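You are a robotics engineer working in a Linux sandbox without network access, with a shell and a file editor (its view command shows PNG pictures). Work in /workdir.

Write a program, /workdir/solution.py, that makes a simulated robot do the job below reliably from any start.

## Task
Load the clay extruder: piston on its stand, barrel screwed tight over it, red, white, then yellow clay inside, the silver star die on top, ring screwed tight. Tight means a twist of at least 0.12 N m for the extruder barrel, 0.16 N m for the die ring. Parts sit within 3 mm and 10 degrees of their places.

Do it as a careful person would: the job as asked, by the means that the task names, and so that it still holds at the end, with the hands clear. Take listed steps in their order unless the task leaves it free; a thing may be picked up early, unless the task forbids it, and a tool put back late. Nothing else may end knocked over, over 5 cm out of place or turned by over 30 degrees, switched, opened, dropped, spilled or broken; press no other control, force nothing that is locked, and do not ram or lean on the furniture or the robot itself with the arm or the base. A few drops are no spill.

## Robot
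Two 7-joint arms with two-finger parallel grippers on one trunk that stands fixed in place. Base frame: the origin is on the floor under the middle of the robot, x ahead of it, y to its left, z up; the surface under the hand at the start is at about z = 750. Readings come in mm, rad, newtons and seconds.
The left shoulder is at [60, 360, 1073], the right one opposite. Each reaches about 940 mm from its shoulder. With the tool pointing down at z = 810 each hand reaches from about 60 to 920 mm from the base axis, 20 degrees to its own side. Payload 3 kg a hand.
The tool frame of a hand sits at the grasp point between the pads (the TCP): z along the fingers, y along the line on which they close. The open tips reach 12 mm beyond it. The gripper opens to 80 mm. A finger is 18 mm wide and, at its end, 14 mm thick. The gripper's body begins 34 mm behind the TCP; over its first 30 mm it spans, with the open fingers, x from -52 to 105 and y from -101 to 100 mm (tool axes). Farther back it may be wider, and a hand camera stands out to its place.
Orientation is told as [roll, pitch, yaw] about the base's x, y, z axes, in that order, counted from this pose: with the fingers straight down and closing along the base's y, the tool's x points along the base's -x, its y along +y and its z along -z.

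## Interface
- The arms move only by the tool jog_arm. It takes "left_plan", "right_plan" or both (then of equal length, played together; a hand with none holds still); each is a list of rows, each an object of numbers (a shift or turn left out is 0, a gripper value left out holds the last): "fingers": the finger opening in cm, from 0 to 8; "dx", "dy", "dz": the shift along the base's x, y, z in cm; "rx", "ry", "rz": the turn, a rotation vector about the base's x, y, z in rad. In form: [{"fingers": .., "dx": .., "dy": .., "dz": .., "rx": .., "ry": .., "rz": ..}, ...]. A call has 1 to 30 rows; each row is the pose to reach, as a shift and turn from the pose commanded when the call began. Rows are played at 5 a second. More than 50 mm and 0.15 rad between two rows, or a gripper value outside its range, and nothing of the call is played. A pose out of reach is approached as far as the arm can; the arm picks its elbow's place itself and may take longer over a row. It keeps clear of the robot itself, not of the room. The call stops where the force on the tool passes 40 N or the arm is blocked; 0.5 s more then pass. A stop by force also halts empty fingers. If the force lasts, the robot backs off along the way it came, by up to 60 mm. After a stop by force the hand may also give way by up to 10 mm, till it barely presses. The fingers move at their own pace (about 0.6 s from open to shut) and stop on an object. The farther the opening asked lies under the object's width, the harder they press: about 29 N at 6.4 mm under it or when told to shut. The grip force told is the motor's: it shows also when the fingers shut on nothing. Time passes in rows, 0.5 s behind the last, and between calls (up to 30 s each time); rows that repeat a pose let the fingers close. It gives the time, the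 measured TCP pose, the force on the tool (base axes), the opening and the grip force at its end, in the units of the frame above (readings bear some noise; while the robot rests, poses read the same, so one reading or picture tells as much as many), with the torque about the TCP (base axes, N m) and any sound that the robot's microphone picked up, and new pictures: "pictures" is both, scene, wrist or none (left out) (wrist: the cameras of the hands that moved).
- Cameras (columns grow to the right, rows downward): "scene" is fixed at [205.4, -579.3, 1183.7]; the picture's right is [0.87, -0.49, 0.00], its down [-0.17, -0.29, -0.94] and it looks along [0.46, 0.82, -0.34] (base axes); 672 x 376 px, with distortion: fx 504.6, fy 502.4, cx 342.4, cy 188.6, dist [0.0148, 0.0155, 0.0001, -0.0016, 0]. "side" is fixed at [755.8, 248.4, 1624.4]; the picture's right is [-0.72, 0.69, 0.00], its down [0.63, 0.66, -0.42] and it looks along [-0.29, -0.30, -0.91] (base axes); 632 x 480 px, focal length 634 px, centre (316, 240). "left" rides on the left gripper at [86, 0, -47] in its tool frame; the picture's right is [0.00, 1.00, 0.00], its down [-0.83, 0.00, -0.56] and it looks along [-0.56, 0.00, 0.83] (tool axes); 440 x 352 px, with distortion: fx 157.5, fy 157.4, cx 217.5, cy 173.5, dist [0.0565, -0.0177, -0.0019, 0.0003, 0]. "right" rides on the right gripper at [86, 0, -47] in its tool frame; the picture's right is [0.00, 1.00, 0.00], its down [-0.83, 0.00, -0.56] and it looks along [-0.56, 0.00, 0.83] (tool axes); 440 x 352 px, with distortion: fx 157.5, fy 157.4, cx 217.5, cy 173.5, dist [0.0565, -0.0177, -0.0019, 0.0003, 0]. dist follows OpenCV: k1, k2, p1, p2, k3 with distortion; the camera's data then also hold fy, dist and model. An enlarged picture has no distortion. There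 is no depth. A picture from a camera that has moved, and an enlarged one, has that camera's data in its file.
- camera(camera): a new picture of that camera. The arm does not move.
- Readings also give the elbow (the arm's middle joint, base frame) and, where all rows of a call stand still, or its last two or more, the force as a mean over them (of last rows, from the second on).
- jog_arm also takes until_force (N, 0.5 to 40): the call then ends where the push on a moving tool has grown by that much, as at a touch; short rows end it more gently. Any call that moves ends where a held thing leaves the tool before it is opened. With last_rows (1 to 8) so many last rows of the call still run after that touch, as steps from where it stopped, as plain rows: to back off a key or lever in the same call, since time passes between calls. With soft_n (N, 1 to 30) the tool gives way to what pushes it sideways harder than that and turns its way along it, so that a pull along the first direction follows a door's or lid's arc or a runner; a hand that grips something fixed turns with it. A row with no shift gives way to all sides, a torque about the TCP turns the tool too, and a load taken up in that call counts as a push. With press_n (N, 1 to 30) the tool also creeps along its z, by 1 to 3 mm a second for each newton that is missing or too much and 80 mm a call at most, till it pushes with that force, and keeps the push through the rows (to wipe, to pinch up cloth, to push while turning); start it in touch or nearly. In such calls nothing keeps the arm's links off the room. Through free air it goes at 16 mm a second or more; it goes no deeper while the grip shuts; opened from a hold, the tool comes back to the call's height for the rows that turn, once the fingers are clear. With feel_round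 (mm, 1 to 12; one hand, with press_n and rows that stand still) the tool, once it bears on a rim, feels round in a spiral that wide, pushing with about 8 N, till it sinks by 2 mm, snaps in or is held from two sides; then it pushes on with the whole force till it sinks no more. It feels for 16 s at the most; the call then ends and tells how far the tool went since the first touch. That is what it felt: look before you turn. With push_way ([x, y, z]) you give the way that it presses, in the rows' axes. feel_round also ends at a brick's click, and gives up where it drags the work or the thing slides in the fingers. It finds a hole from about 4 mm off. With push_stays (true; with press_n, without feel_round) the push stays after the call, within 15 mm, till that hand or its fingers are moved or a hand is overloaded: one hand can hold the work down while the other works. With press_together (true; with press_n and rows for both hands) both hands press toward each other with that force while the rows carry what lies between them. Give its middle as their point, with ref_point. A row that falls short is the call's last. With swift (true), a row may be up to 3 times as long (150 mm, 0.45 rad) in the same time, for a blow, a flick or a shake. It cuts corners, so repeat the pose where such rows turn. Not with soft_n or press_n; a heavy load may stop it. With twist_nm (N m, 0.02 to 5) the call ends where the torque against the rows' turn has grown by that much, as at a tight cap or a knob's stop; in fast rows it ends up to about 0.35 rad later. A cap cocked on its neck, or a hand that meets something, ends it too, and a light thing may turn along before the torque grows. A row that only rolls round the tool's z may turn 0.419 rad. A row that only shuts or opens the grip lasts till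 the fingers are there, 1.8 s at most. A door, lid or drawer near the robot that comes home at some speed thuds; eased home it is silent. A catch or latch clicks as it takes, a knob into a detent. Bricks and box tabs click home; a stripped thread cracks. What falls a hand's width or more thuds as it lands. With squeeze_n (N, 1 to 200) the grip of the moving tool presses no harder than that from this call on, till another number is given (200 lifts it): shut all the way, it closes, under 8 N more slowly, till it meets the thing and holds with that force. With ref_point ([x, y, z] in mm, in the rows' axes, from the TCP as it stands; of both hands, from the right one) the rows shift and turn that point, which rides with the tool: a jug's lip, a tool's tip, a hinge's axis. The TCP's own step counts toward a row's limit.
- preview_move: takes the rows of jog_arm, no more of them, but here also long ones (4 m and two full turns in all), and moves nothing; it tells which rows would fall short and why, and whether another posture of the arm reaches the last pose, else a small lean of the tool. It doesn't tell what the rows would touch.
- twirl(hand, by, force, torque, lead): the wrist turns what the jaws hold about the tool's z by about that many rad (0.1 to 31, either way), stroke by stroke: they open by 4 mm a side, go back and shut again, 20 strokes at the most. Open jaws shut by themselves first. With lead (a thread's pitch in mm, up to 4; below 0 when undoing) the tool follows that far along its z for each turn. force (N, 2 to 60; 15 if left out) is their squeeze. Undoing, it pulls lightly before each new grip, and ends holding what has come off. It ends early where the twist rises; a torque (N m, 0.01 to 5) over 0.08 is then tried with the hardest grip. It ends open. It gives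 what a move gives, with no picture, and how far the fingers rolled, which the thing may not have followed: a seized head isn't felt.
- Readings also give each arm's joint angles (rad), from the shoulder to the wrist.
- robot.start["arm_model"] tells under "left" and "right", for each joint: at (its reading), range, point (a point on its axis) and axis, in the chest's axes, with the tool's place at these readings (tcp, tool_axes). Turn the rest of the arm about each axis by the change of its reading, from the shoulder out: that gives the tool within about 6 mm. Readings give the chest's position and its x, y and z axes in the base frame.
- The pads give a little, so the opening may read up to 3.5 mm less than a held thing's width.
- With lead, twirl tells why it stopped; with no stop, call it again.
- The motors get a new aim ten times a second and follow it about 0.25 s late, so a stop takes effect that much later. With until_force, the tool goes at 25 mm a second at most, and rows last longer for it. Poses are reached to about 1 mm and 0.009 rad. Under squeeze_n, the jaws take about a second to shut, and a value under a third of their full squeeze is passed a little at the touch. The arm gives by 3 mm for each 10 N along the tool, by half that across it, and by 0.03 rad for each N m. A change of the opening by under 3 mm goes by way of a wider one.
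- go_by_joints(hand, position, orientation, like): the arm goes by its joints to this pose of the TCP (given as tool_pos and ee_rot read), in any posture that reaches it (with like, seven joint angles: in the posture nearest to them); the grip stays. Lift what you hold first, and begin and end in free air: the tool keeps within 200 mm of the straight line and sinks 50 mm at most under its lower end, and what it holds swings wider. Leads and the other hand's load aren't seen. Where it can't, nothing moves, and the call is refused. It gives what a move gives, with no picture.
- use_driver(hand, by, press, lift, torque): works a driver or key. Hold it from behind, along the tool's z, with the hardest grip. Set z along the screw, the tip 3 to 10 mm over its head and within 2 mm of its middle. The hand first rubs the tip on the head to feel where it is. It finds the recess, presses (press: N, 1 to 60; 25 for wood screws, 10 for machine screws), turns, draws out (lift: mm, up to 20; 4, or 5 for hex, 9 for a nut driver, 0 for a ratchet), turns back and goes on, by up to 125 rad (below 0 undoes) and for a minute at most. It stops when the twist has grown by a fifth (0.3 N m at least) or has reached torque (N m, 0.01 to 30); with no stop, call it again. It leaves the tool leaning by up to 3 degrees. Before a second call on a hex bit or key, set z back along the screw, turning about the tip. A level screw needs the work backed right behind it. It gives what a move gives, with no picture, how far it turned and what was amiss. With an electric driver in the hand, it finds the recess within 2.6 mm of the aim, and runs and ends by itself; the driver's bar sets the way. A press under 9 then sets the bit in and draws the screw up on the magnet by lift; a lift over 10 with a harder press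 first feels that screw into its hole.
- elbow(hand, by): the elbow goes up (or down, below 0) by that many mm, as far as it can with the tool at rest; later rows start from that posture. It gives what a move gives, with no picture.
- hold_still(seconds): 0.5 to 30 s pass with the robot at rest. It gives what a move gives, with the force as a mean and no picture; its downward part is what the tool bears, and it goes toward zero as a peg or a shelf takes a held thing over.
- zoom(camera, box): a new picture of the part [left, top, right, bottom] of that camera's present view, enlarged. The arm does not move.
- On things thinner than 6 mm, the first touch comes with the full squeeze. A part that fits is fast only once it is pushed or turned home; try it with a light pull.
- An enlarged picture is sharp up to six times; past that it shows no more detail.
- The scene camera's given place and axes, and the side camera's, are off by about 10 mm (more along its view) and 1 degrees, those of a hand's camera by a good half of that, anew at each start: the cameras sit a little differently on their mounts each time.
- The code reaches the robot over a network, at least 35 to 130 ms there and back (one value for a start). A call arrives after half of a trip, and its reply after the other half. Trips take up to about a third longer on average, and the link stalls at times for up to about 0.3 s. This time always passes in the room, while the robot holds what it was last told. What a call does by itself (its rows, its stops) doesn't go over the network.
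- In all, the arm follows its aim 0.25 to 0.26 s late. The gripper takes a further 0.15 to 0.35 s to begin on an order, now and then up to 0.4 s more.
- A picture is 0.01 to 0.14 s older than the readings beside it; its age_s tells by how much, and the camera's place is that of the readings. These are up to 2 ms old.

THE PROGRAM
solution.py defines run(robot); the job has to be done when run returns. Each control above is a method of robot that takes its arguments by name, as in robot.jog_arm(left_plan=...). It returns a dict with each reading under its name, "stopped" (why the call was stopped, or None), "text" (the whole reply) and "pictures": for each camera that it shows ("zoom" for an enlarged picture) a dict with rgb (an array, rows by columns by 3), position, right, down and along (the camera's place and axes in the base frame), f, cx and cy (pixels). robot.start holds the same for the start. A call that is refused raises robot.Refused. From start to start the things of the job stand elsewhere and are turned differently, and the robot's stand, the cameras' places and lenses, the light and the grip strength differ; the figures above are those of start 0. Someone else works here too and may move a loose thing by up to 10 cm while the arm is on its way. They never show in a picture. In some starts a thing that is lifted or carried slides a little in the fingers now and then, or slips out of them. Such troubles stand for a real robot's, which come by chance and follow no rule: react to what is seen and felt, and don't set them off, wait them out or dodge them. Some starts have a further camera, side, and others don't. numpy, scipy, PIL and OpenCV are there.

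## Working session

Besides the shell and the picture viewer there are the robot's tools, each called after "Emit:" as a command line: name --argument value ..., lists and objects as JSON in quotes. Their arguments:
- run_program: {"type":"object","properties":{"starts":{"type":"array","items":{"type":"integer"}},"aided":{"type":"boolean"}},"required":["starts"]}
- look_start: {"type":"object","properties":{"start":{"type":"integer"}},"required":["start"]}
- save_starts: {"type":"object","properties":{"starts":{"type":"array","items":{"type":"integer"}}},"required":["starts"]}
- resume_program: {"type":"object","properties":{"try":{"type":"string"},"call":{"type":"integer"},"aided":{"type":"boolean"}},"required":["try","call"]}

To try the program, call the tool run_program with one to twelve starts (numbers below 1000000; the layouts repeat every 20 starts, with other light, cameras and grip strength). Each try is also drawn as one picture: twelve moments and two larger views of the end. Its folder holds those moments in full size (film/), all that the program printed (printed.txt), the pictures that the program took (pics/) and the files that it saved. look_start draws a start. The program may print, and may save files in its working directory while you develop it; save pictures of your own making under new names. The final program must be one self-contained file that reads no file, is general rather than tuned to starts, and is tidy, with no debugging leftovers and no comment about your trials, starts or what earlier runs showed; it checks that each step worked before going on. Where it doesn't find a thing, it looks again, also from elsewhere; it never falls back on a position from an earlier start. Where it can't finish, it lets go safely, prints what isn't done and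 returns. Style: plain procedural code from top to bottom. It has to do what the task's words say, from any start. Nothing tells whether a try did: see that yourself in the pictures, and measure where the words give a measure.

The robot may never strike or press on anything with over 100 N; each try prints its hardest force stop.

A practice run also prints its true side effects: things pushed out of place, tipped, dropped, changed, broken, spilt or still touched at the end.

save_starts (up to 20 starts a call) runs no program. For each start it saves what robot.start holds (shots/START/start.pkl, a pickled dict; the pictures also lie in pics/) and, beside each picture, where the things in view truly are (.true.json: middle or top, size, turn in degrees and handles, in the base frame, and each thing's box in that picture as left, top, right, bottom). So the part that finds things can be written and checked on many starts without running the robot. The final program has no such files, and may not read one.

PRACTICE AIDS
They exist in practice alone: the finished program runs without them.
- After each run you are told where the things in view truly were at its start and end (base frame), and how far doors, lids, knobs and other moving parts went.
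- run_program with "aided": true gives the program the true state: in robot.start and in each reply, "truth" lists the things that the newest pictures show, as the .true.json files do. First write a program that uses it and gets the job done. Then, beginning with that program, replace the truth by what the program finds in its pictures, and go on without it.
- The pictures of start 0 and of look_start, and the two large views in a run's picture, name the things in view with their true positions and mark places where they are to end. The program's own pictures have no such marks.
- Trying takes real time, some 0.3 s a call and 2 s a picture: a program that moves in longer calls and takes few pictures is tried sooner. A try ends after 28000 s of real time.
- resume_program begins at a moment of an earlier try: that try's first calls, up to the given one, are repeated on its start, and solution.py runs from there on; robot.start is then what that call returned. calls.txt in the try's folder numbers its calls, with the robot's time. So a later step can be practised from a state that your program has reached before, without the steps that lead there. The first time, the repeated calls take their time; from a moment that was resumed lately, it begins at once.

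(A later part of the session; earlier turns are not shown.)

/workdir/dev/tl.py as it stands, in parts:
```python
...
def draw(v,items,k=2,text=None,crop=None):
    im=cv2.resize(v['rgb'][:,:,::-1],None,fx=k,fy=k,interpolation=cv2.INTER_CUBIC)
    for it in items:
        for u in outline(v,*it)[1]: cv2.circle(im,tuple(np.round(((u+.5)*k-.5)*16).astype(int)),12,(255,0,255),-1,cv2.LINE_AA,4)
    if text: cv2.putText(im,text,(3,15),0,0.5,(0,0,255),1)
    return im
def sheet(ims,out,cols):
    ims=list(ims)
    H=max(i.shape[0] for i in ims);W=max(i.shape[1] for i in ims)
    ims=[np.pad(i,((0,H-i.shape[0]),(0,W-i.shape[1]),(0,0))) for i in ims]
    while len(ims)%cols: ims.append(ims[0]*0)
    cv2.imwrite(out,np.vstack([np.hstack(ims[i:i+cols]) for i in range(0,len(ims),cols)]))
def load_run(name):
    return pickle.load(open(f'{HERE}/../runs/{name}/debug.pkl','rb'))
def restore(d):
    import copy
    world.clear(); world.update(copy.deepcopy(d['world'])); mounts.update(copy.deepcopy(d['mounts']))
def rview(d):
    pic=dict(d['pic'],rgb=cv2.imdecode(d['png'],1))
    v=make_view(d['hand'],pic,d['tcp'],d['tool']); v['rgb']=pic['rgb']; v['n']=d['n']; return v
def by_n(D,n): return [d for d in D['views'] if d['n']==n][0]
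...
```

```bash
cd /workdir; cat > dev/ex.sh <<'E'
#!/bin/bash
# ex.sh run from to : only the perception lines
awk -v a=$2 -v b=$3 '{ if ($1 ~ /^[0-9]+$/) n=$1; if (n>=a && n<=b) print }' /workdir/runs/$1/log.txt | grep -E "examine|TRUTH|======|PRINT|set_down|^[0-9]+ [0-9.]+ (pick|let_go)| pick at" | sed -e 's/ M \[[^]]*\]//' -e 's/ F \[[^]]*\]//' | cut -c1-${4:-170}
E
chmod +x dev/ex.sh; dev/ex.sh 023_start21 30 110; echo; dev/ex.sh 023_start26 60 110;  echo; dev/ex.sh 023_start23 100 150; echo; dev/ex.sh 023_start39 60 125
```

```text
====== barrel call 35 wall 45
     examine [46] at [665.8   83.53 757.42] axis [-0. -0.  1.] q 0.75
47 74.5 pick<_run0 L 12  {'until_force': 6} pos [665.1, 83.1, 815.8] rot [0.0, 0.003, -2.231] w 39.8 0.0 j [0.3, 0.7, 0.1, 1.7, -0.1, 0.7, -1.7] 
48 75.7 pick<_run0 L 2 0.0 {'squeeze_n': 200} pos [665.1, 83.1, 815.9] rot [-0.002, 0.003, -2.231] w 30.0 40.8 j [0.3, 0.7, 0.1, 1.7, -0.1, 0.7, -1.7] 
52 87.2 let_go<_tip<_run0 L 2 4.1  pos [649.2, 74.9, 808.7] rot [-0.005, 1.04, 1.046] w 40.6 0.1 j [0.2, 0.9, -0.0, 1.5, 1.0, 1.4, 0.7] 
TRUTH [('extruder barrel', [642.0, 73.0, 774.0])]
     examine [67] at [621.13  39.04 773.42] axis [ 0.5   0.86 -0.  ] q 0.55
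68 120.2 pick<_run0 L 7  {'until_force': 6} pos [646.7, 84.4, 775.2] rot [0.003, 0.599, 1.056] w 40.6 0.1 j [0.3, 0.8, -0.0, 1.6, 0.8, 1.0, 0.8] 
69 121.6 pick<_run0 L 2 0.0 {'squeeze_n': 200} pos [646.6, 84.3, 775.1] rot [0.003, 0.599, 1.056] w 29.4 40.8 j [0.3, 0.8, -0.0, 1.6, 0.8, 1.0, 0.8] 
71 129.3 travel<set_down<_run0 L 30   pos [639.1, 83.6, 941.5] rot [0.002, 0.0, -1.806] w 29.4 41.1 j [0.3, 0.4, 0.2, 1.8, -0.1, 0.9, -1.3] 
72 134.1 travel<set_down<_run0 L 21   pos [633.6, 84.2, 827.2] rot [0.0, -0.399, 2.834] w 29.4 40.8 j [0.1, 0.9, 0.4, 1.4, -0.2, 1.3, -2.9] 
73 136.1 set_down<_run0 L 7  {'until_force': 4} pos [633.0, 84.1, 812.2] rot [0.0, -0.399, 2.834] w 29.4 41.0 j [0.1, 0.9, 0.4, 1.4, -0.2, 1.3, -2.9] 
74 137.5 let_go<set_down<_run0 L 2 4.04  pos [633.1, 84.1, 812.3] rot [0.0, -0.399, 2.834] w 40.8 0.0 j [0.1, 0.9, 0.4, 1.4, -0.2, 1.3, -2.9] 
75 138.9 set_down<_run0 L 4   pos [633.1, 82.5, 896.2] rot [0.002, -0.399, 2.834] w 40.8 0.0 j [0.1, 0.8, 0.4, 1.4, -0.2, 1.4, -2.9] 
TRUTH [('extruder barrel', [608.0, 91.0, 774.0])]
     examine [89] at [649.86  99.04 774.16] axis [-1.   -0.   -0.02] q 0.38
TRUTH [('extruder barrel', [608.0, 91.0, 774.0])]
     examine [104] at [641.65  67.18 773.31] axis [-0.88  0.48 -0.01] q 0.45
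     examine [109] at [640.46  65.38 770.62] axis [-0.86  0.51  0.04] q 0.4

     examine [63] at [599.08  41.28 758.66] axis [0. 0. 1.] q 0.83
64 114.5 pick<_run0 R 7  {'until_force': 6} pos [598.5, 40.5, 778.9] rot [-0.005, -0.002, -2.576] w 31.9 0.1 j [0.5, 0.8, 0.1, 1.7, -0.1, 0.7, -3.0] 
65 116.3 pick<_run0 R 2 0.0 {'squeeze_n': 15} pos [599.1, 41.1, 778.8] rot [-0.005, -0.002, -2.575] w 19.9 14.9 j [0.5, 0.8, 0.1, 1.7, -0.1, 0.7, -3.0] 
68 124.0 let_go<_tip<_run0 R 2 3.09  pos [610.6, 26.2, 809.8] rot [0.009, 1.257, 2.796] w 31.2 0.1 j [1.4, 1.0, -0.7, 1.8, -1.3, 0.7, -0.6] 
TRUTH [('clay slug', [606.0, -141.0, 767.0]), ('clay slug', [682.0, -195.0, 767.0]), ('clay slug', [616.0, 24.0, 769.0])]
     examine [85] at [621.33  31.64 767.23] axis [-0.54 -0.84 -0.  ] q 0.35
TRUTH [('clay slug', [606.0, -141.0, 767.0]), ('clay slug', [682.0, -195.0, 767.0]), ('clay slug', [616.0, 24.0, 769.0])]
     examine [99] at [621.23  32.07 767.34] axis [-0.47 -0.88  0.06] q 0.37
TRUTH [('clay slug', [606.0, -141.0, 767.0]), ('clay slug', [682.0, -195.0, 767.0]), ('clay slug', [616.0, 24.0, 769.0])]

101 186.0 let_go<_tip<_run0 L 2 4.58  pos [615.7, 149.3, 831.2] rot [0.016, 1.272, -2.14] w 45.7 0.0 j [0.6, 0.7, 0.1, 1.9, -1.4, 1.4, -0.5] 
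TRUTH [('die ring', [603.0, 130.0, 766.0])]
     examine [116] at [603.79 130.87 773.78] axis [ 0. -0. -1.] q 0.81
     examine [121] at [603.5  129.91 773.11] axis [-0. -0. -1.] q 0.72
     examine [126] at [603.93 129.82 773.35] axis [-0.  0. -1.] q 0.72
127 238.3 pick<_run0 L 7  {'until_force': 6} pos [611.9, 128.9, 776.2] rot [-0.004, -0.42, 2.988] w 45.7 0.0 j [0.1, 0.8, 0.4, 1.6, -0.2, 1.2, -2.8] 
128 239.6 pick<_run0 L 2 0.0 {'squeeze_n': 200} pos [611.9, 128.9, 776.2] rot [-0.004, -0.419, 2.988] w 34.1 31.0 j [0.1, 0.8, 0.4, 1.6, -0.2, 1.2, -2.8] 
130 246.7 travel<set_down<_run0 L 26   pos [615.5, 149.1, 804.7] rot [0.0, 1.035, -2.46] w 34.1 30.3 j [0.6, 0.6, -0.1, 2.1, -1.6, 0.9, -0.5] 
131 248.4 set_down<_run0 L 6  {'until_force': 4} pos [615.9, 149.3, 789.7] rot [-0.002, 1.035, -2.46] w 34.1 31.0 j [0.6, 0.7, -0.1, 2.0, -1.6, 0.9, -0.5] 
132 249.6 let_go<set_down<_run0 L 2 4.51  pos [616.0, 149.3, 789.7] rot [0.0, 1.035, -2.46] w 45.3 0.0 j [0.6, 0.7, -0.1, 2.0, -1.6, 0.9, -0.5] 
133 251.2 set_down<_run0 L 5   pos [615.6, 149.7, 898.2] rot [0.0, 1.035, -2.46] w 45.3 0.1 j [0.6, 0.4, -0.1, 2.2, -1.5, 0.9, -0.7] 
TRUTH [('die ring', [622.0, 152.0, 777.0])]
     examine [147] at [785.6  181.4  784.26] axis [-0.88 -0.46  0.14] q 0.1

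60 106.7 pick<_run0 L 2 0.0 {'squeeze_n': 200} pos [737.8, 178.2, 815.2] rot [0.004, 0.0, -2.159] w 29.7 44.3 j [0.1, 0.8, 0.2, 1.6, -0.2, 0.8, -1.8] 
63 114.4 let_go<_tip<_run0 L 2 4.07  pos [665.5, -31.1, 809.3] rot [0.005, 1.187, -2.963] w 40.5 0.0 j [0.9, 0.8, -0.2, 1.7, -1.9, 0.8, -0.6] 
TRUTH [('extruder barrel', [672.0, -21.0, 774.0])]
     examine [79] at [711.69 -24.39 773.76] axis [-1.   -0.02  0.01] q 0.4
TRUTH [('extruder barrel', [672.0, -21.0, 774.0])]
     examine [94] at [711.63 -19.93 774.81] axis [-1.   -0.08 -0.01] q 0.54
95 193.9 pick<_run0 L 7  {'until_force': 6} pos [658.5, -24.6, 776.1] rot [0.0, 0.602, -2.96] w 40.5 0.1 j [1.0, 0.9, -0.5, 1.8, -0.5, 0.2, -1.7] 
96 195.3 pick<_run0 L 2 0.0 {'squeeze_n': 200} pos [658.5, -24.7, 776.3] rot [0.0, 0.602, -2.96] w 29.1 43.6 j [1.0, 0.9, -0.5, 1.8, -0.5, 0.2, -1.7] 
98 202.9 travel<set_down<_run0 L 30   pos [694.4, -52.2, 943.5] rot [0.0, -0.005, -0.089] w 29.1 43.8 j [0.9, 0.9, -0.5, 1.2, 0.4, 1.2, 0.3] 
99 206.0 travel<set_down<_run0 L 12   pos [700.9, -54.5, 828.6] rot [-0.006, -0.401, 0.33] w 29.1 44.3 j [1.2, 1.0, -0.7, 1.4, 0.4, 0.6, 0.8] 
100 208.0 set_down<_run0 L 7  {'until_force': 4} pos [699.1, -55.3, 813.5] rot [-0.006, -0.401, 0.33] w 29.1 43.9 j [1.2, 1.1, -0.7, 1.4, 0.4, 0.6, 0.8] 
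101 209.4 let_go<set_down<_run0 L 2 4.01  pos [699.2, -55.2, 813.5] rot [-0.006, -0.401, 0.33] w 40.1 0.0 j [1.2, 1.1, -0.7, 1.4, 0.4, 0.6, 0.8] 
102 210.9 set_down<_run0 L 4   pos [698.9, -57.0, 898.2] rot [-0.006, -0.401, 0.33] w 40.1 0.0 j [1.2, 0.9, -0.7, 1.5, 0.4, 0.7, 0.8] 
TRUTH [('extruder barrel', [725.0, -52.0, 774.0])]
     examine [116] at [686.99 -47.52 774.94] axis [ 1.    0.05 -0.02] q 0.31
TRUTH [('extruder barrel', [725.0, -52.0, 774.0])]
```

```bash
cd /workdir; cat > dev/multi.py <<'E'
from tl import *
ims=[]
for a in sys.argv[1:]:
    run,ns=a.split(':'); D=load_run(run)
    for n in map(int,ns.split(',')):
        d=by_n(D,n); restore(d); v=rview(d); items=[]
        if d['fits']:
            w,shape,p,others,q,m=sorted(d['fits'],key=lambda f:-f[4]-(f[0]=='examine'))[0]; items=[(shape,p,others)]
        ims.append(draw(v,items,1,f"{run[4:]} {n} {d['where'][:20]}"))
sheet(ims,'/workdir/view/v.png',4)
E
python3 dev/multi.py 023_start21:67,89,104 023_start39:79,116 023_start26:85,99 023_start23:147
```

```text
(no output)
```

View /workdir/view/v.png

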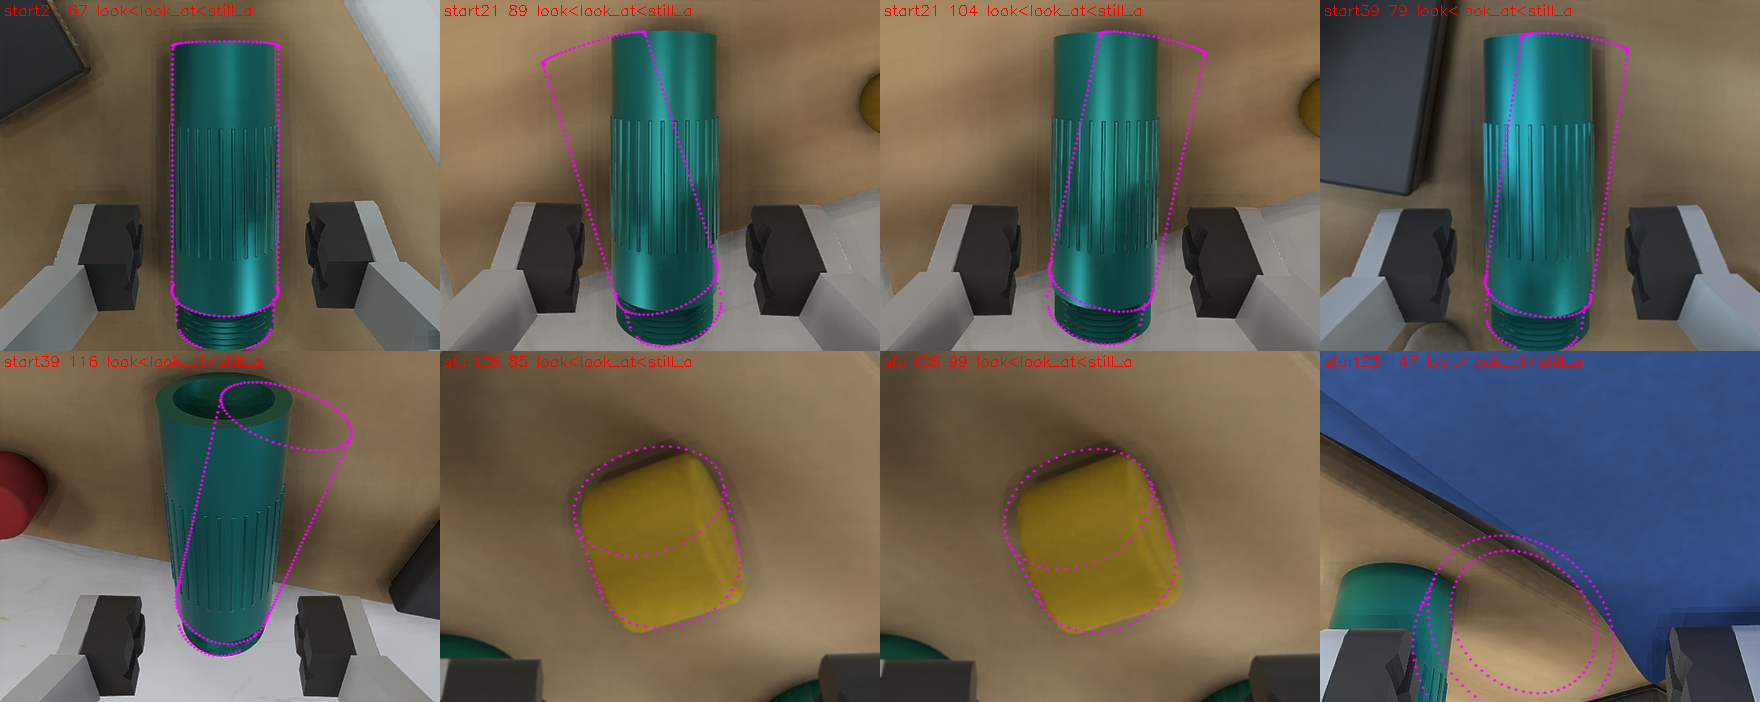

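```bash
cd /workdir; for r in 21 23 26 29 33 39; do echo "== $r"; grep -E "examine|TRUTH|======" runs/023_start$r/log.txt | sed -e 's/ at .* axis//' -e 's/TRUTH//' -e 's/clay slug//g' -e 's/\.0//g' -e "s/[',()]//g" -e 's/  */ /g' -e 's/examine//' -e 's/wall.*//' | uniq | awk '/^======/{printf "\n"} /^ \[[0-9]+\]/{printf "%s q%s;", $1, $NF; next} {if($0!=last) printf " %s", $0; last=$0}' | cut -c1-420; echo; done
```

```text
== 21

 ====== barrel call 35    [46] [-0. -0. 1.] q 0.75  [extruder barrel [642 73 774]]   [67] [ 0.5 0.86 -0. ] q 0.55  [extruder barrel [608 91 774]]   [89] [-1. -0. -02] q 0.38  [extruder barrel [608 91 774]]   [104] [-0.88 0.48 -01] q 0.45   [109] [-0.86 0.51 04] q 0.4  [extruder barrel [608 91 774]]   [124] [-0.87 0.49 0. ] q 0.4  [extruder barrel [608 91 774]]   [139] [-0.87 0.5 -0. ] q 0.41  [extruder barrel [608 91
 ====== piston call 170    [185] [-0. -0. 1.] q 0.89  [piston [588 -47 766]]   [206] [ 0. -0. -1.] q 0.82   [211] [-0. 0. -1.] q 0.45  [piston [588 -47 766]]   [226] [ 0. -0. -1.] q 0.8   [231] [ 0. -0. -1.] q 0.41  [piston [588 -47 766]]   [245] [ 0. -0. -1.] q 0.73   [250] [ 0. -0. -1.] q 0.47   [257] [ 0. 0. -1.] q 0.5  [piston [606 -67 770]]   [280] [ 0.99 -0.17 0. ] q 0.89   [285] [ 0.99 -0.17 0. ] q 0.84   [290
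 ====== red clay call 311    [325] [-0. -0. 1.] q 0.88  [ [721 -141 769] [592 -124 767] [606 15 767]]   [346] [-0.15 0.99 -01] q 0.88  [ [731 -143 767] [592 -124 767] [606 15 767]]   [369] [-0. -0. 1.] q 0.84
 ====== ring call 369    [381] [-0. -0. 1.] q 0.84  [die ring [710 99 766]]   [402] [ 0. -0. -1.] q 0.81   [407] [ 0. -0. -1.] q 0.78   [412] [ 0. -0. -1.] q 0.78  [die ring [687 44 766]]   [435] [ 0. -0. -1.] q 0.81   [440] [ 0. -0. -1.] q 0.79   [445] [ 0. -0. -1.] q 0.78  [die ring [648 -121 777]]   [465] [ 0.85 0.53 -01] q 0.79  [die ring [652 -133 766]]   [486] [-0. 0. 1.] q 0.81

== 23

 ====== barrel call 32    [44] [-0. -0. 1.] q 0.81
 ====== star die call 48    [62] [-0. 0. 1.] q 0.8  [star die [707 -110 770]]   [84] [-0. 0. 1.] q 0.78
 ====== ring call 84    [96] [ 0. -0. 1.] q 0.85  [die ring [603 130 766]]   [116] [ 0. -0. -1.] q 0.81   [121] [-0. -0. -1.] q 0.72   [126] [-0. 0. -1.] q 0.72  [die ring [622 152 777]]   [147] [-0.88 -0.46 0.14] q 0.1  [die ring [622 152 777]]   [161] [-0.91 -0.41 0.1 ] q 0.11  [die ring [622 152 777]]   [176] [-0.88 -0.46 0.14] q 0.1  [die ring [622 152 777]]   [190] [ 0. -0. 1.] q 0  [die ring [622 152 777]]   [2
 ====== red clay call 219    [231] [-0. -0. 1.] q 0.86  [ [673 127 769] [617 -11 767] [622 -70 767]]   [260] [ 0.56 -0.83 -0. ] q 0.38  [ [673 127 769] [617 -11 767] [622 -70 767]]   [274] [ 0.66 -0.75 -05] q 0.77  [ [673 127 769] [617 -11 767] [622 -70 767]]   [289] [ 0.65 -0.75 -04] q 0.67  [ [673 127 769] [617 -11 767] [622 -70 767]]   [319] [-0.57 0.82 0. ] q 0.4

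== 26

 ====== piston call 37    [50] [-0. -0. 1.] q 0
 ====== yellow clay call 50    [63] [0. 0. 1.] q 0.83  [ [606 -141 767] [682 -195 767] [616 24 769]]   [85] [-0.54 -0.84 -0. ] q 0.35  [ [606 -141 767] [682 -195 767] [616 24 769]]   [99] [-0.47 -0.88 06] q 0.37  [ [606 -141 767] [682 -195 767] [616 24 769]]   [113] [-0.54 -0.84 01] q 0.37  [ [606 -141 767] [682 -195 767] [616 24 769]]   [127] [0.47 0.88 06] q 0.39  [ [606 -141 767] [682 -195 767] [616 24 769]]   [14
 ====== ring call 169    [182] [0. 0. 1.] q 0.85  [die ring [611 81 766]]   [202] [ 0.52 -0.85 -08] q 07  [die ring [611 81 766]]   [215] [ 0. -0. -1.] q 0.63  [die ring [622 -184 777]]   [273] [-0.52 0.85 08] q 07
 ====== barrel call 273 

== 29

 ====== piston call 32    [44] [-0. -0. 1.] q 0.91  [piston [630 113 770]]   [65] [-0.83 0.55 -0. ] q 0.84  [piston [630 113 770]]   [86] [-0.83 0.55 -0. ] q 0.86  [piston [630 113 770]]   [107] [-0.83 0.55 -0. ] q 0.84  [piston [630 113 770]]   [121] [-0.83 0.55 -0. ] q 0.85  [piston [630 113 770]]
 ====== barrel call 130    [141] [-0. -0. 1.] q 0.8  [extruder barrel [616 68 774]]   [210] [-1. 05 0. ] q 0.88   [216] [-1. 03 02] q 0.31
 ====== red clay call 216    [228] [0. 0. 1.] q 0.82  [ [701 133 769] [683 -110 767] [598 -10 767]]   [249] [ 0. -0. 1.] q 0  [ [597 92 769] [683 -110 767] [598 -10 767]]   [262] [01 1. 03] q 0.1  [ [597 92 769] [683 -110 767] [598 -10 767]]   [276] [-08 1. 04] q 0.14  [ [597 92 769] [683 -110 767] [598 -10 767]]   [290] [-07 1. 0. ] q 0.12  [ [597 92 769] [683 -110 767] [598 -10 767]]   [304] [-0.17 0.99 -01] q 0.26
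 ====== star die call 338    [351] [-0. -0. 1.] q 0.81  [star die [633 -78 770]]   [373] [-0. -0. 1.] q 0.8

== 33

 ====== ring call 35    [48] [ 0. -0. 1.] q 0.83  [die ring [575 -9 764]]   [69] [ 0.51 -0.86 -08] q 0.41  [die ring [575 -9 764]]   [90] [ 0. -0. -1.] q 0.4  [die ring [575 -9 764]]   [104] [ 0.5 -0.86 -09] q 0.42  [die ring [575 -9 764]]   [118] [ 1. 02 -0.1 ] q 0.41  [die ring [575 -9 764]]   [132] [ 0.99 01 -0.1 ] q 0.39  [die ring [575 -9 764]]   [146] [ 1. 02 -09] q 0.4
 ====== red clay call 146    [159] [ 0. -0. 1.] q 0.85  [ [725 -186 769] [670 -198 767] [614 67 767]]   [180] [-0.39 0.92 -03] q 0.82   [185] [-0.39 0.92 -01] q 0.83   [190] [-0.39 0.92 -01] q 0.85  [ [734 -225 767] [670 -198 767] [614 67 767]]   [212] [0. 0. 1.] q 0.84
 ====== barrel call 212    [225] [-0. 0. 1.] q 0.8  [extruder barrel [592 -140 774]]   [246] [-0.88 0.47 05] q 0.61   [251] [-0.89 0.46 04] q 0.55  [extruder barrel [592 -140 774]]   [266] [ 0.89 -0.46 -02] q 0.5   [272] [-0.84 0.54 -0.11] q 0.24  [extruder barrel [592 -140 774]]   [286] [-0.86 0.49 0.14] q 0.5  [extruder barrel [592 -140 774]]   [302] [-0.85 0.48 0.19] q 0.51   [307] [-0.88 0.47 -01] q 0.5   [312] [
 ====== star die call 377    [391] [0. 0. 1.] q 0.79  [star die [678 23 770]]   [413] [ 0. -0. 1.] q 0.8

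== 39

 ====== piston call 32    [45] [ 0. -0. 1.] q 0
 ====== barrel call 45    [58] [-0. -0. 1.] q 0.85  [extruder barrel [672 -21 774]]   [79] [-1. -02 01] q 0.4  [extruder barrel [672 -21 774]]   [94] [-1. -08 -01] q 0.54  [extruder barrel [725 -52 774]]   [116] [ 1. 05 -02] q 0.31  [extruder barrel [725 -52 774]]   [130] [ 0.9 0.44 -03] q 0.35  [extruder barrel [725 -52 774]]   [145] [ 0.89 0.45 -02] q 0.34  [extruder barrel [725 -52 774]]   [159] [ 1. 08 -01] q 0.3
 ====== star die call 173    [185] [-0. -0. 1.] q 0.83  [star die [642 79 770]]
 ====== ring call 248    [260] [-0. -0. 1.] q 0.89  [die ring [634 254 766]]   [281] [-0. -0. -1.] q 0.73  [die ring [626 234 777]]   [310] [ 0.87 0.49 -0. ] q 0.63  [die ring [624 232 766]]   [333] [-0. -0. 1.] q 0.86
```

```bash
cd /workdir; python3 dev/multi.py 023_start21:206,211 023_start29:262,216 023_start33:69,246 023_start26:202,273
```

```text
(no output)
```

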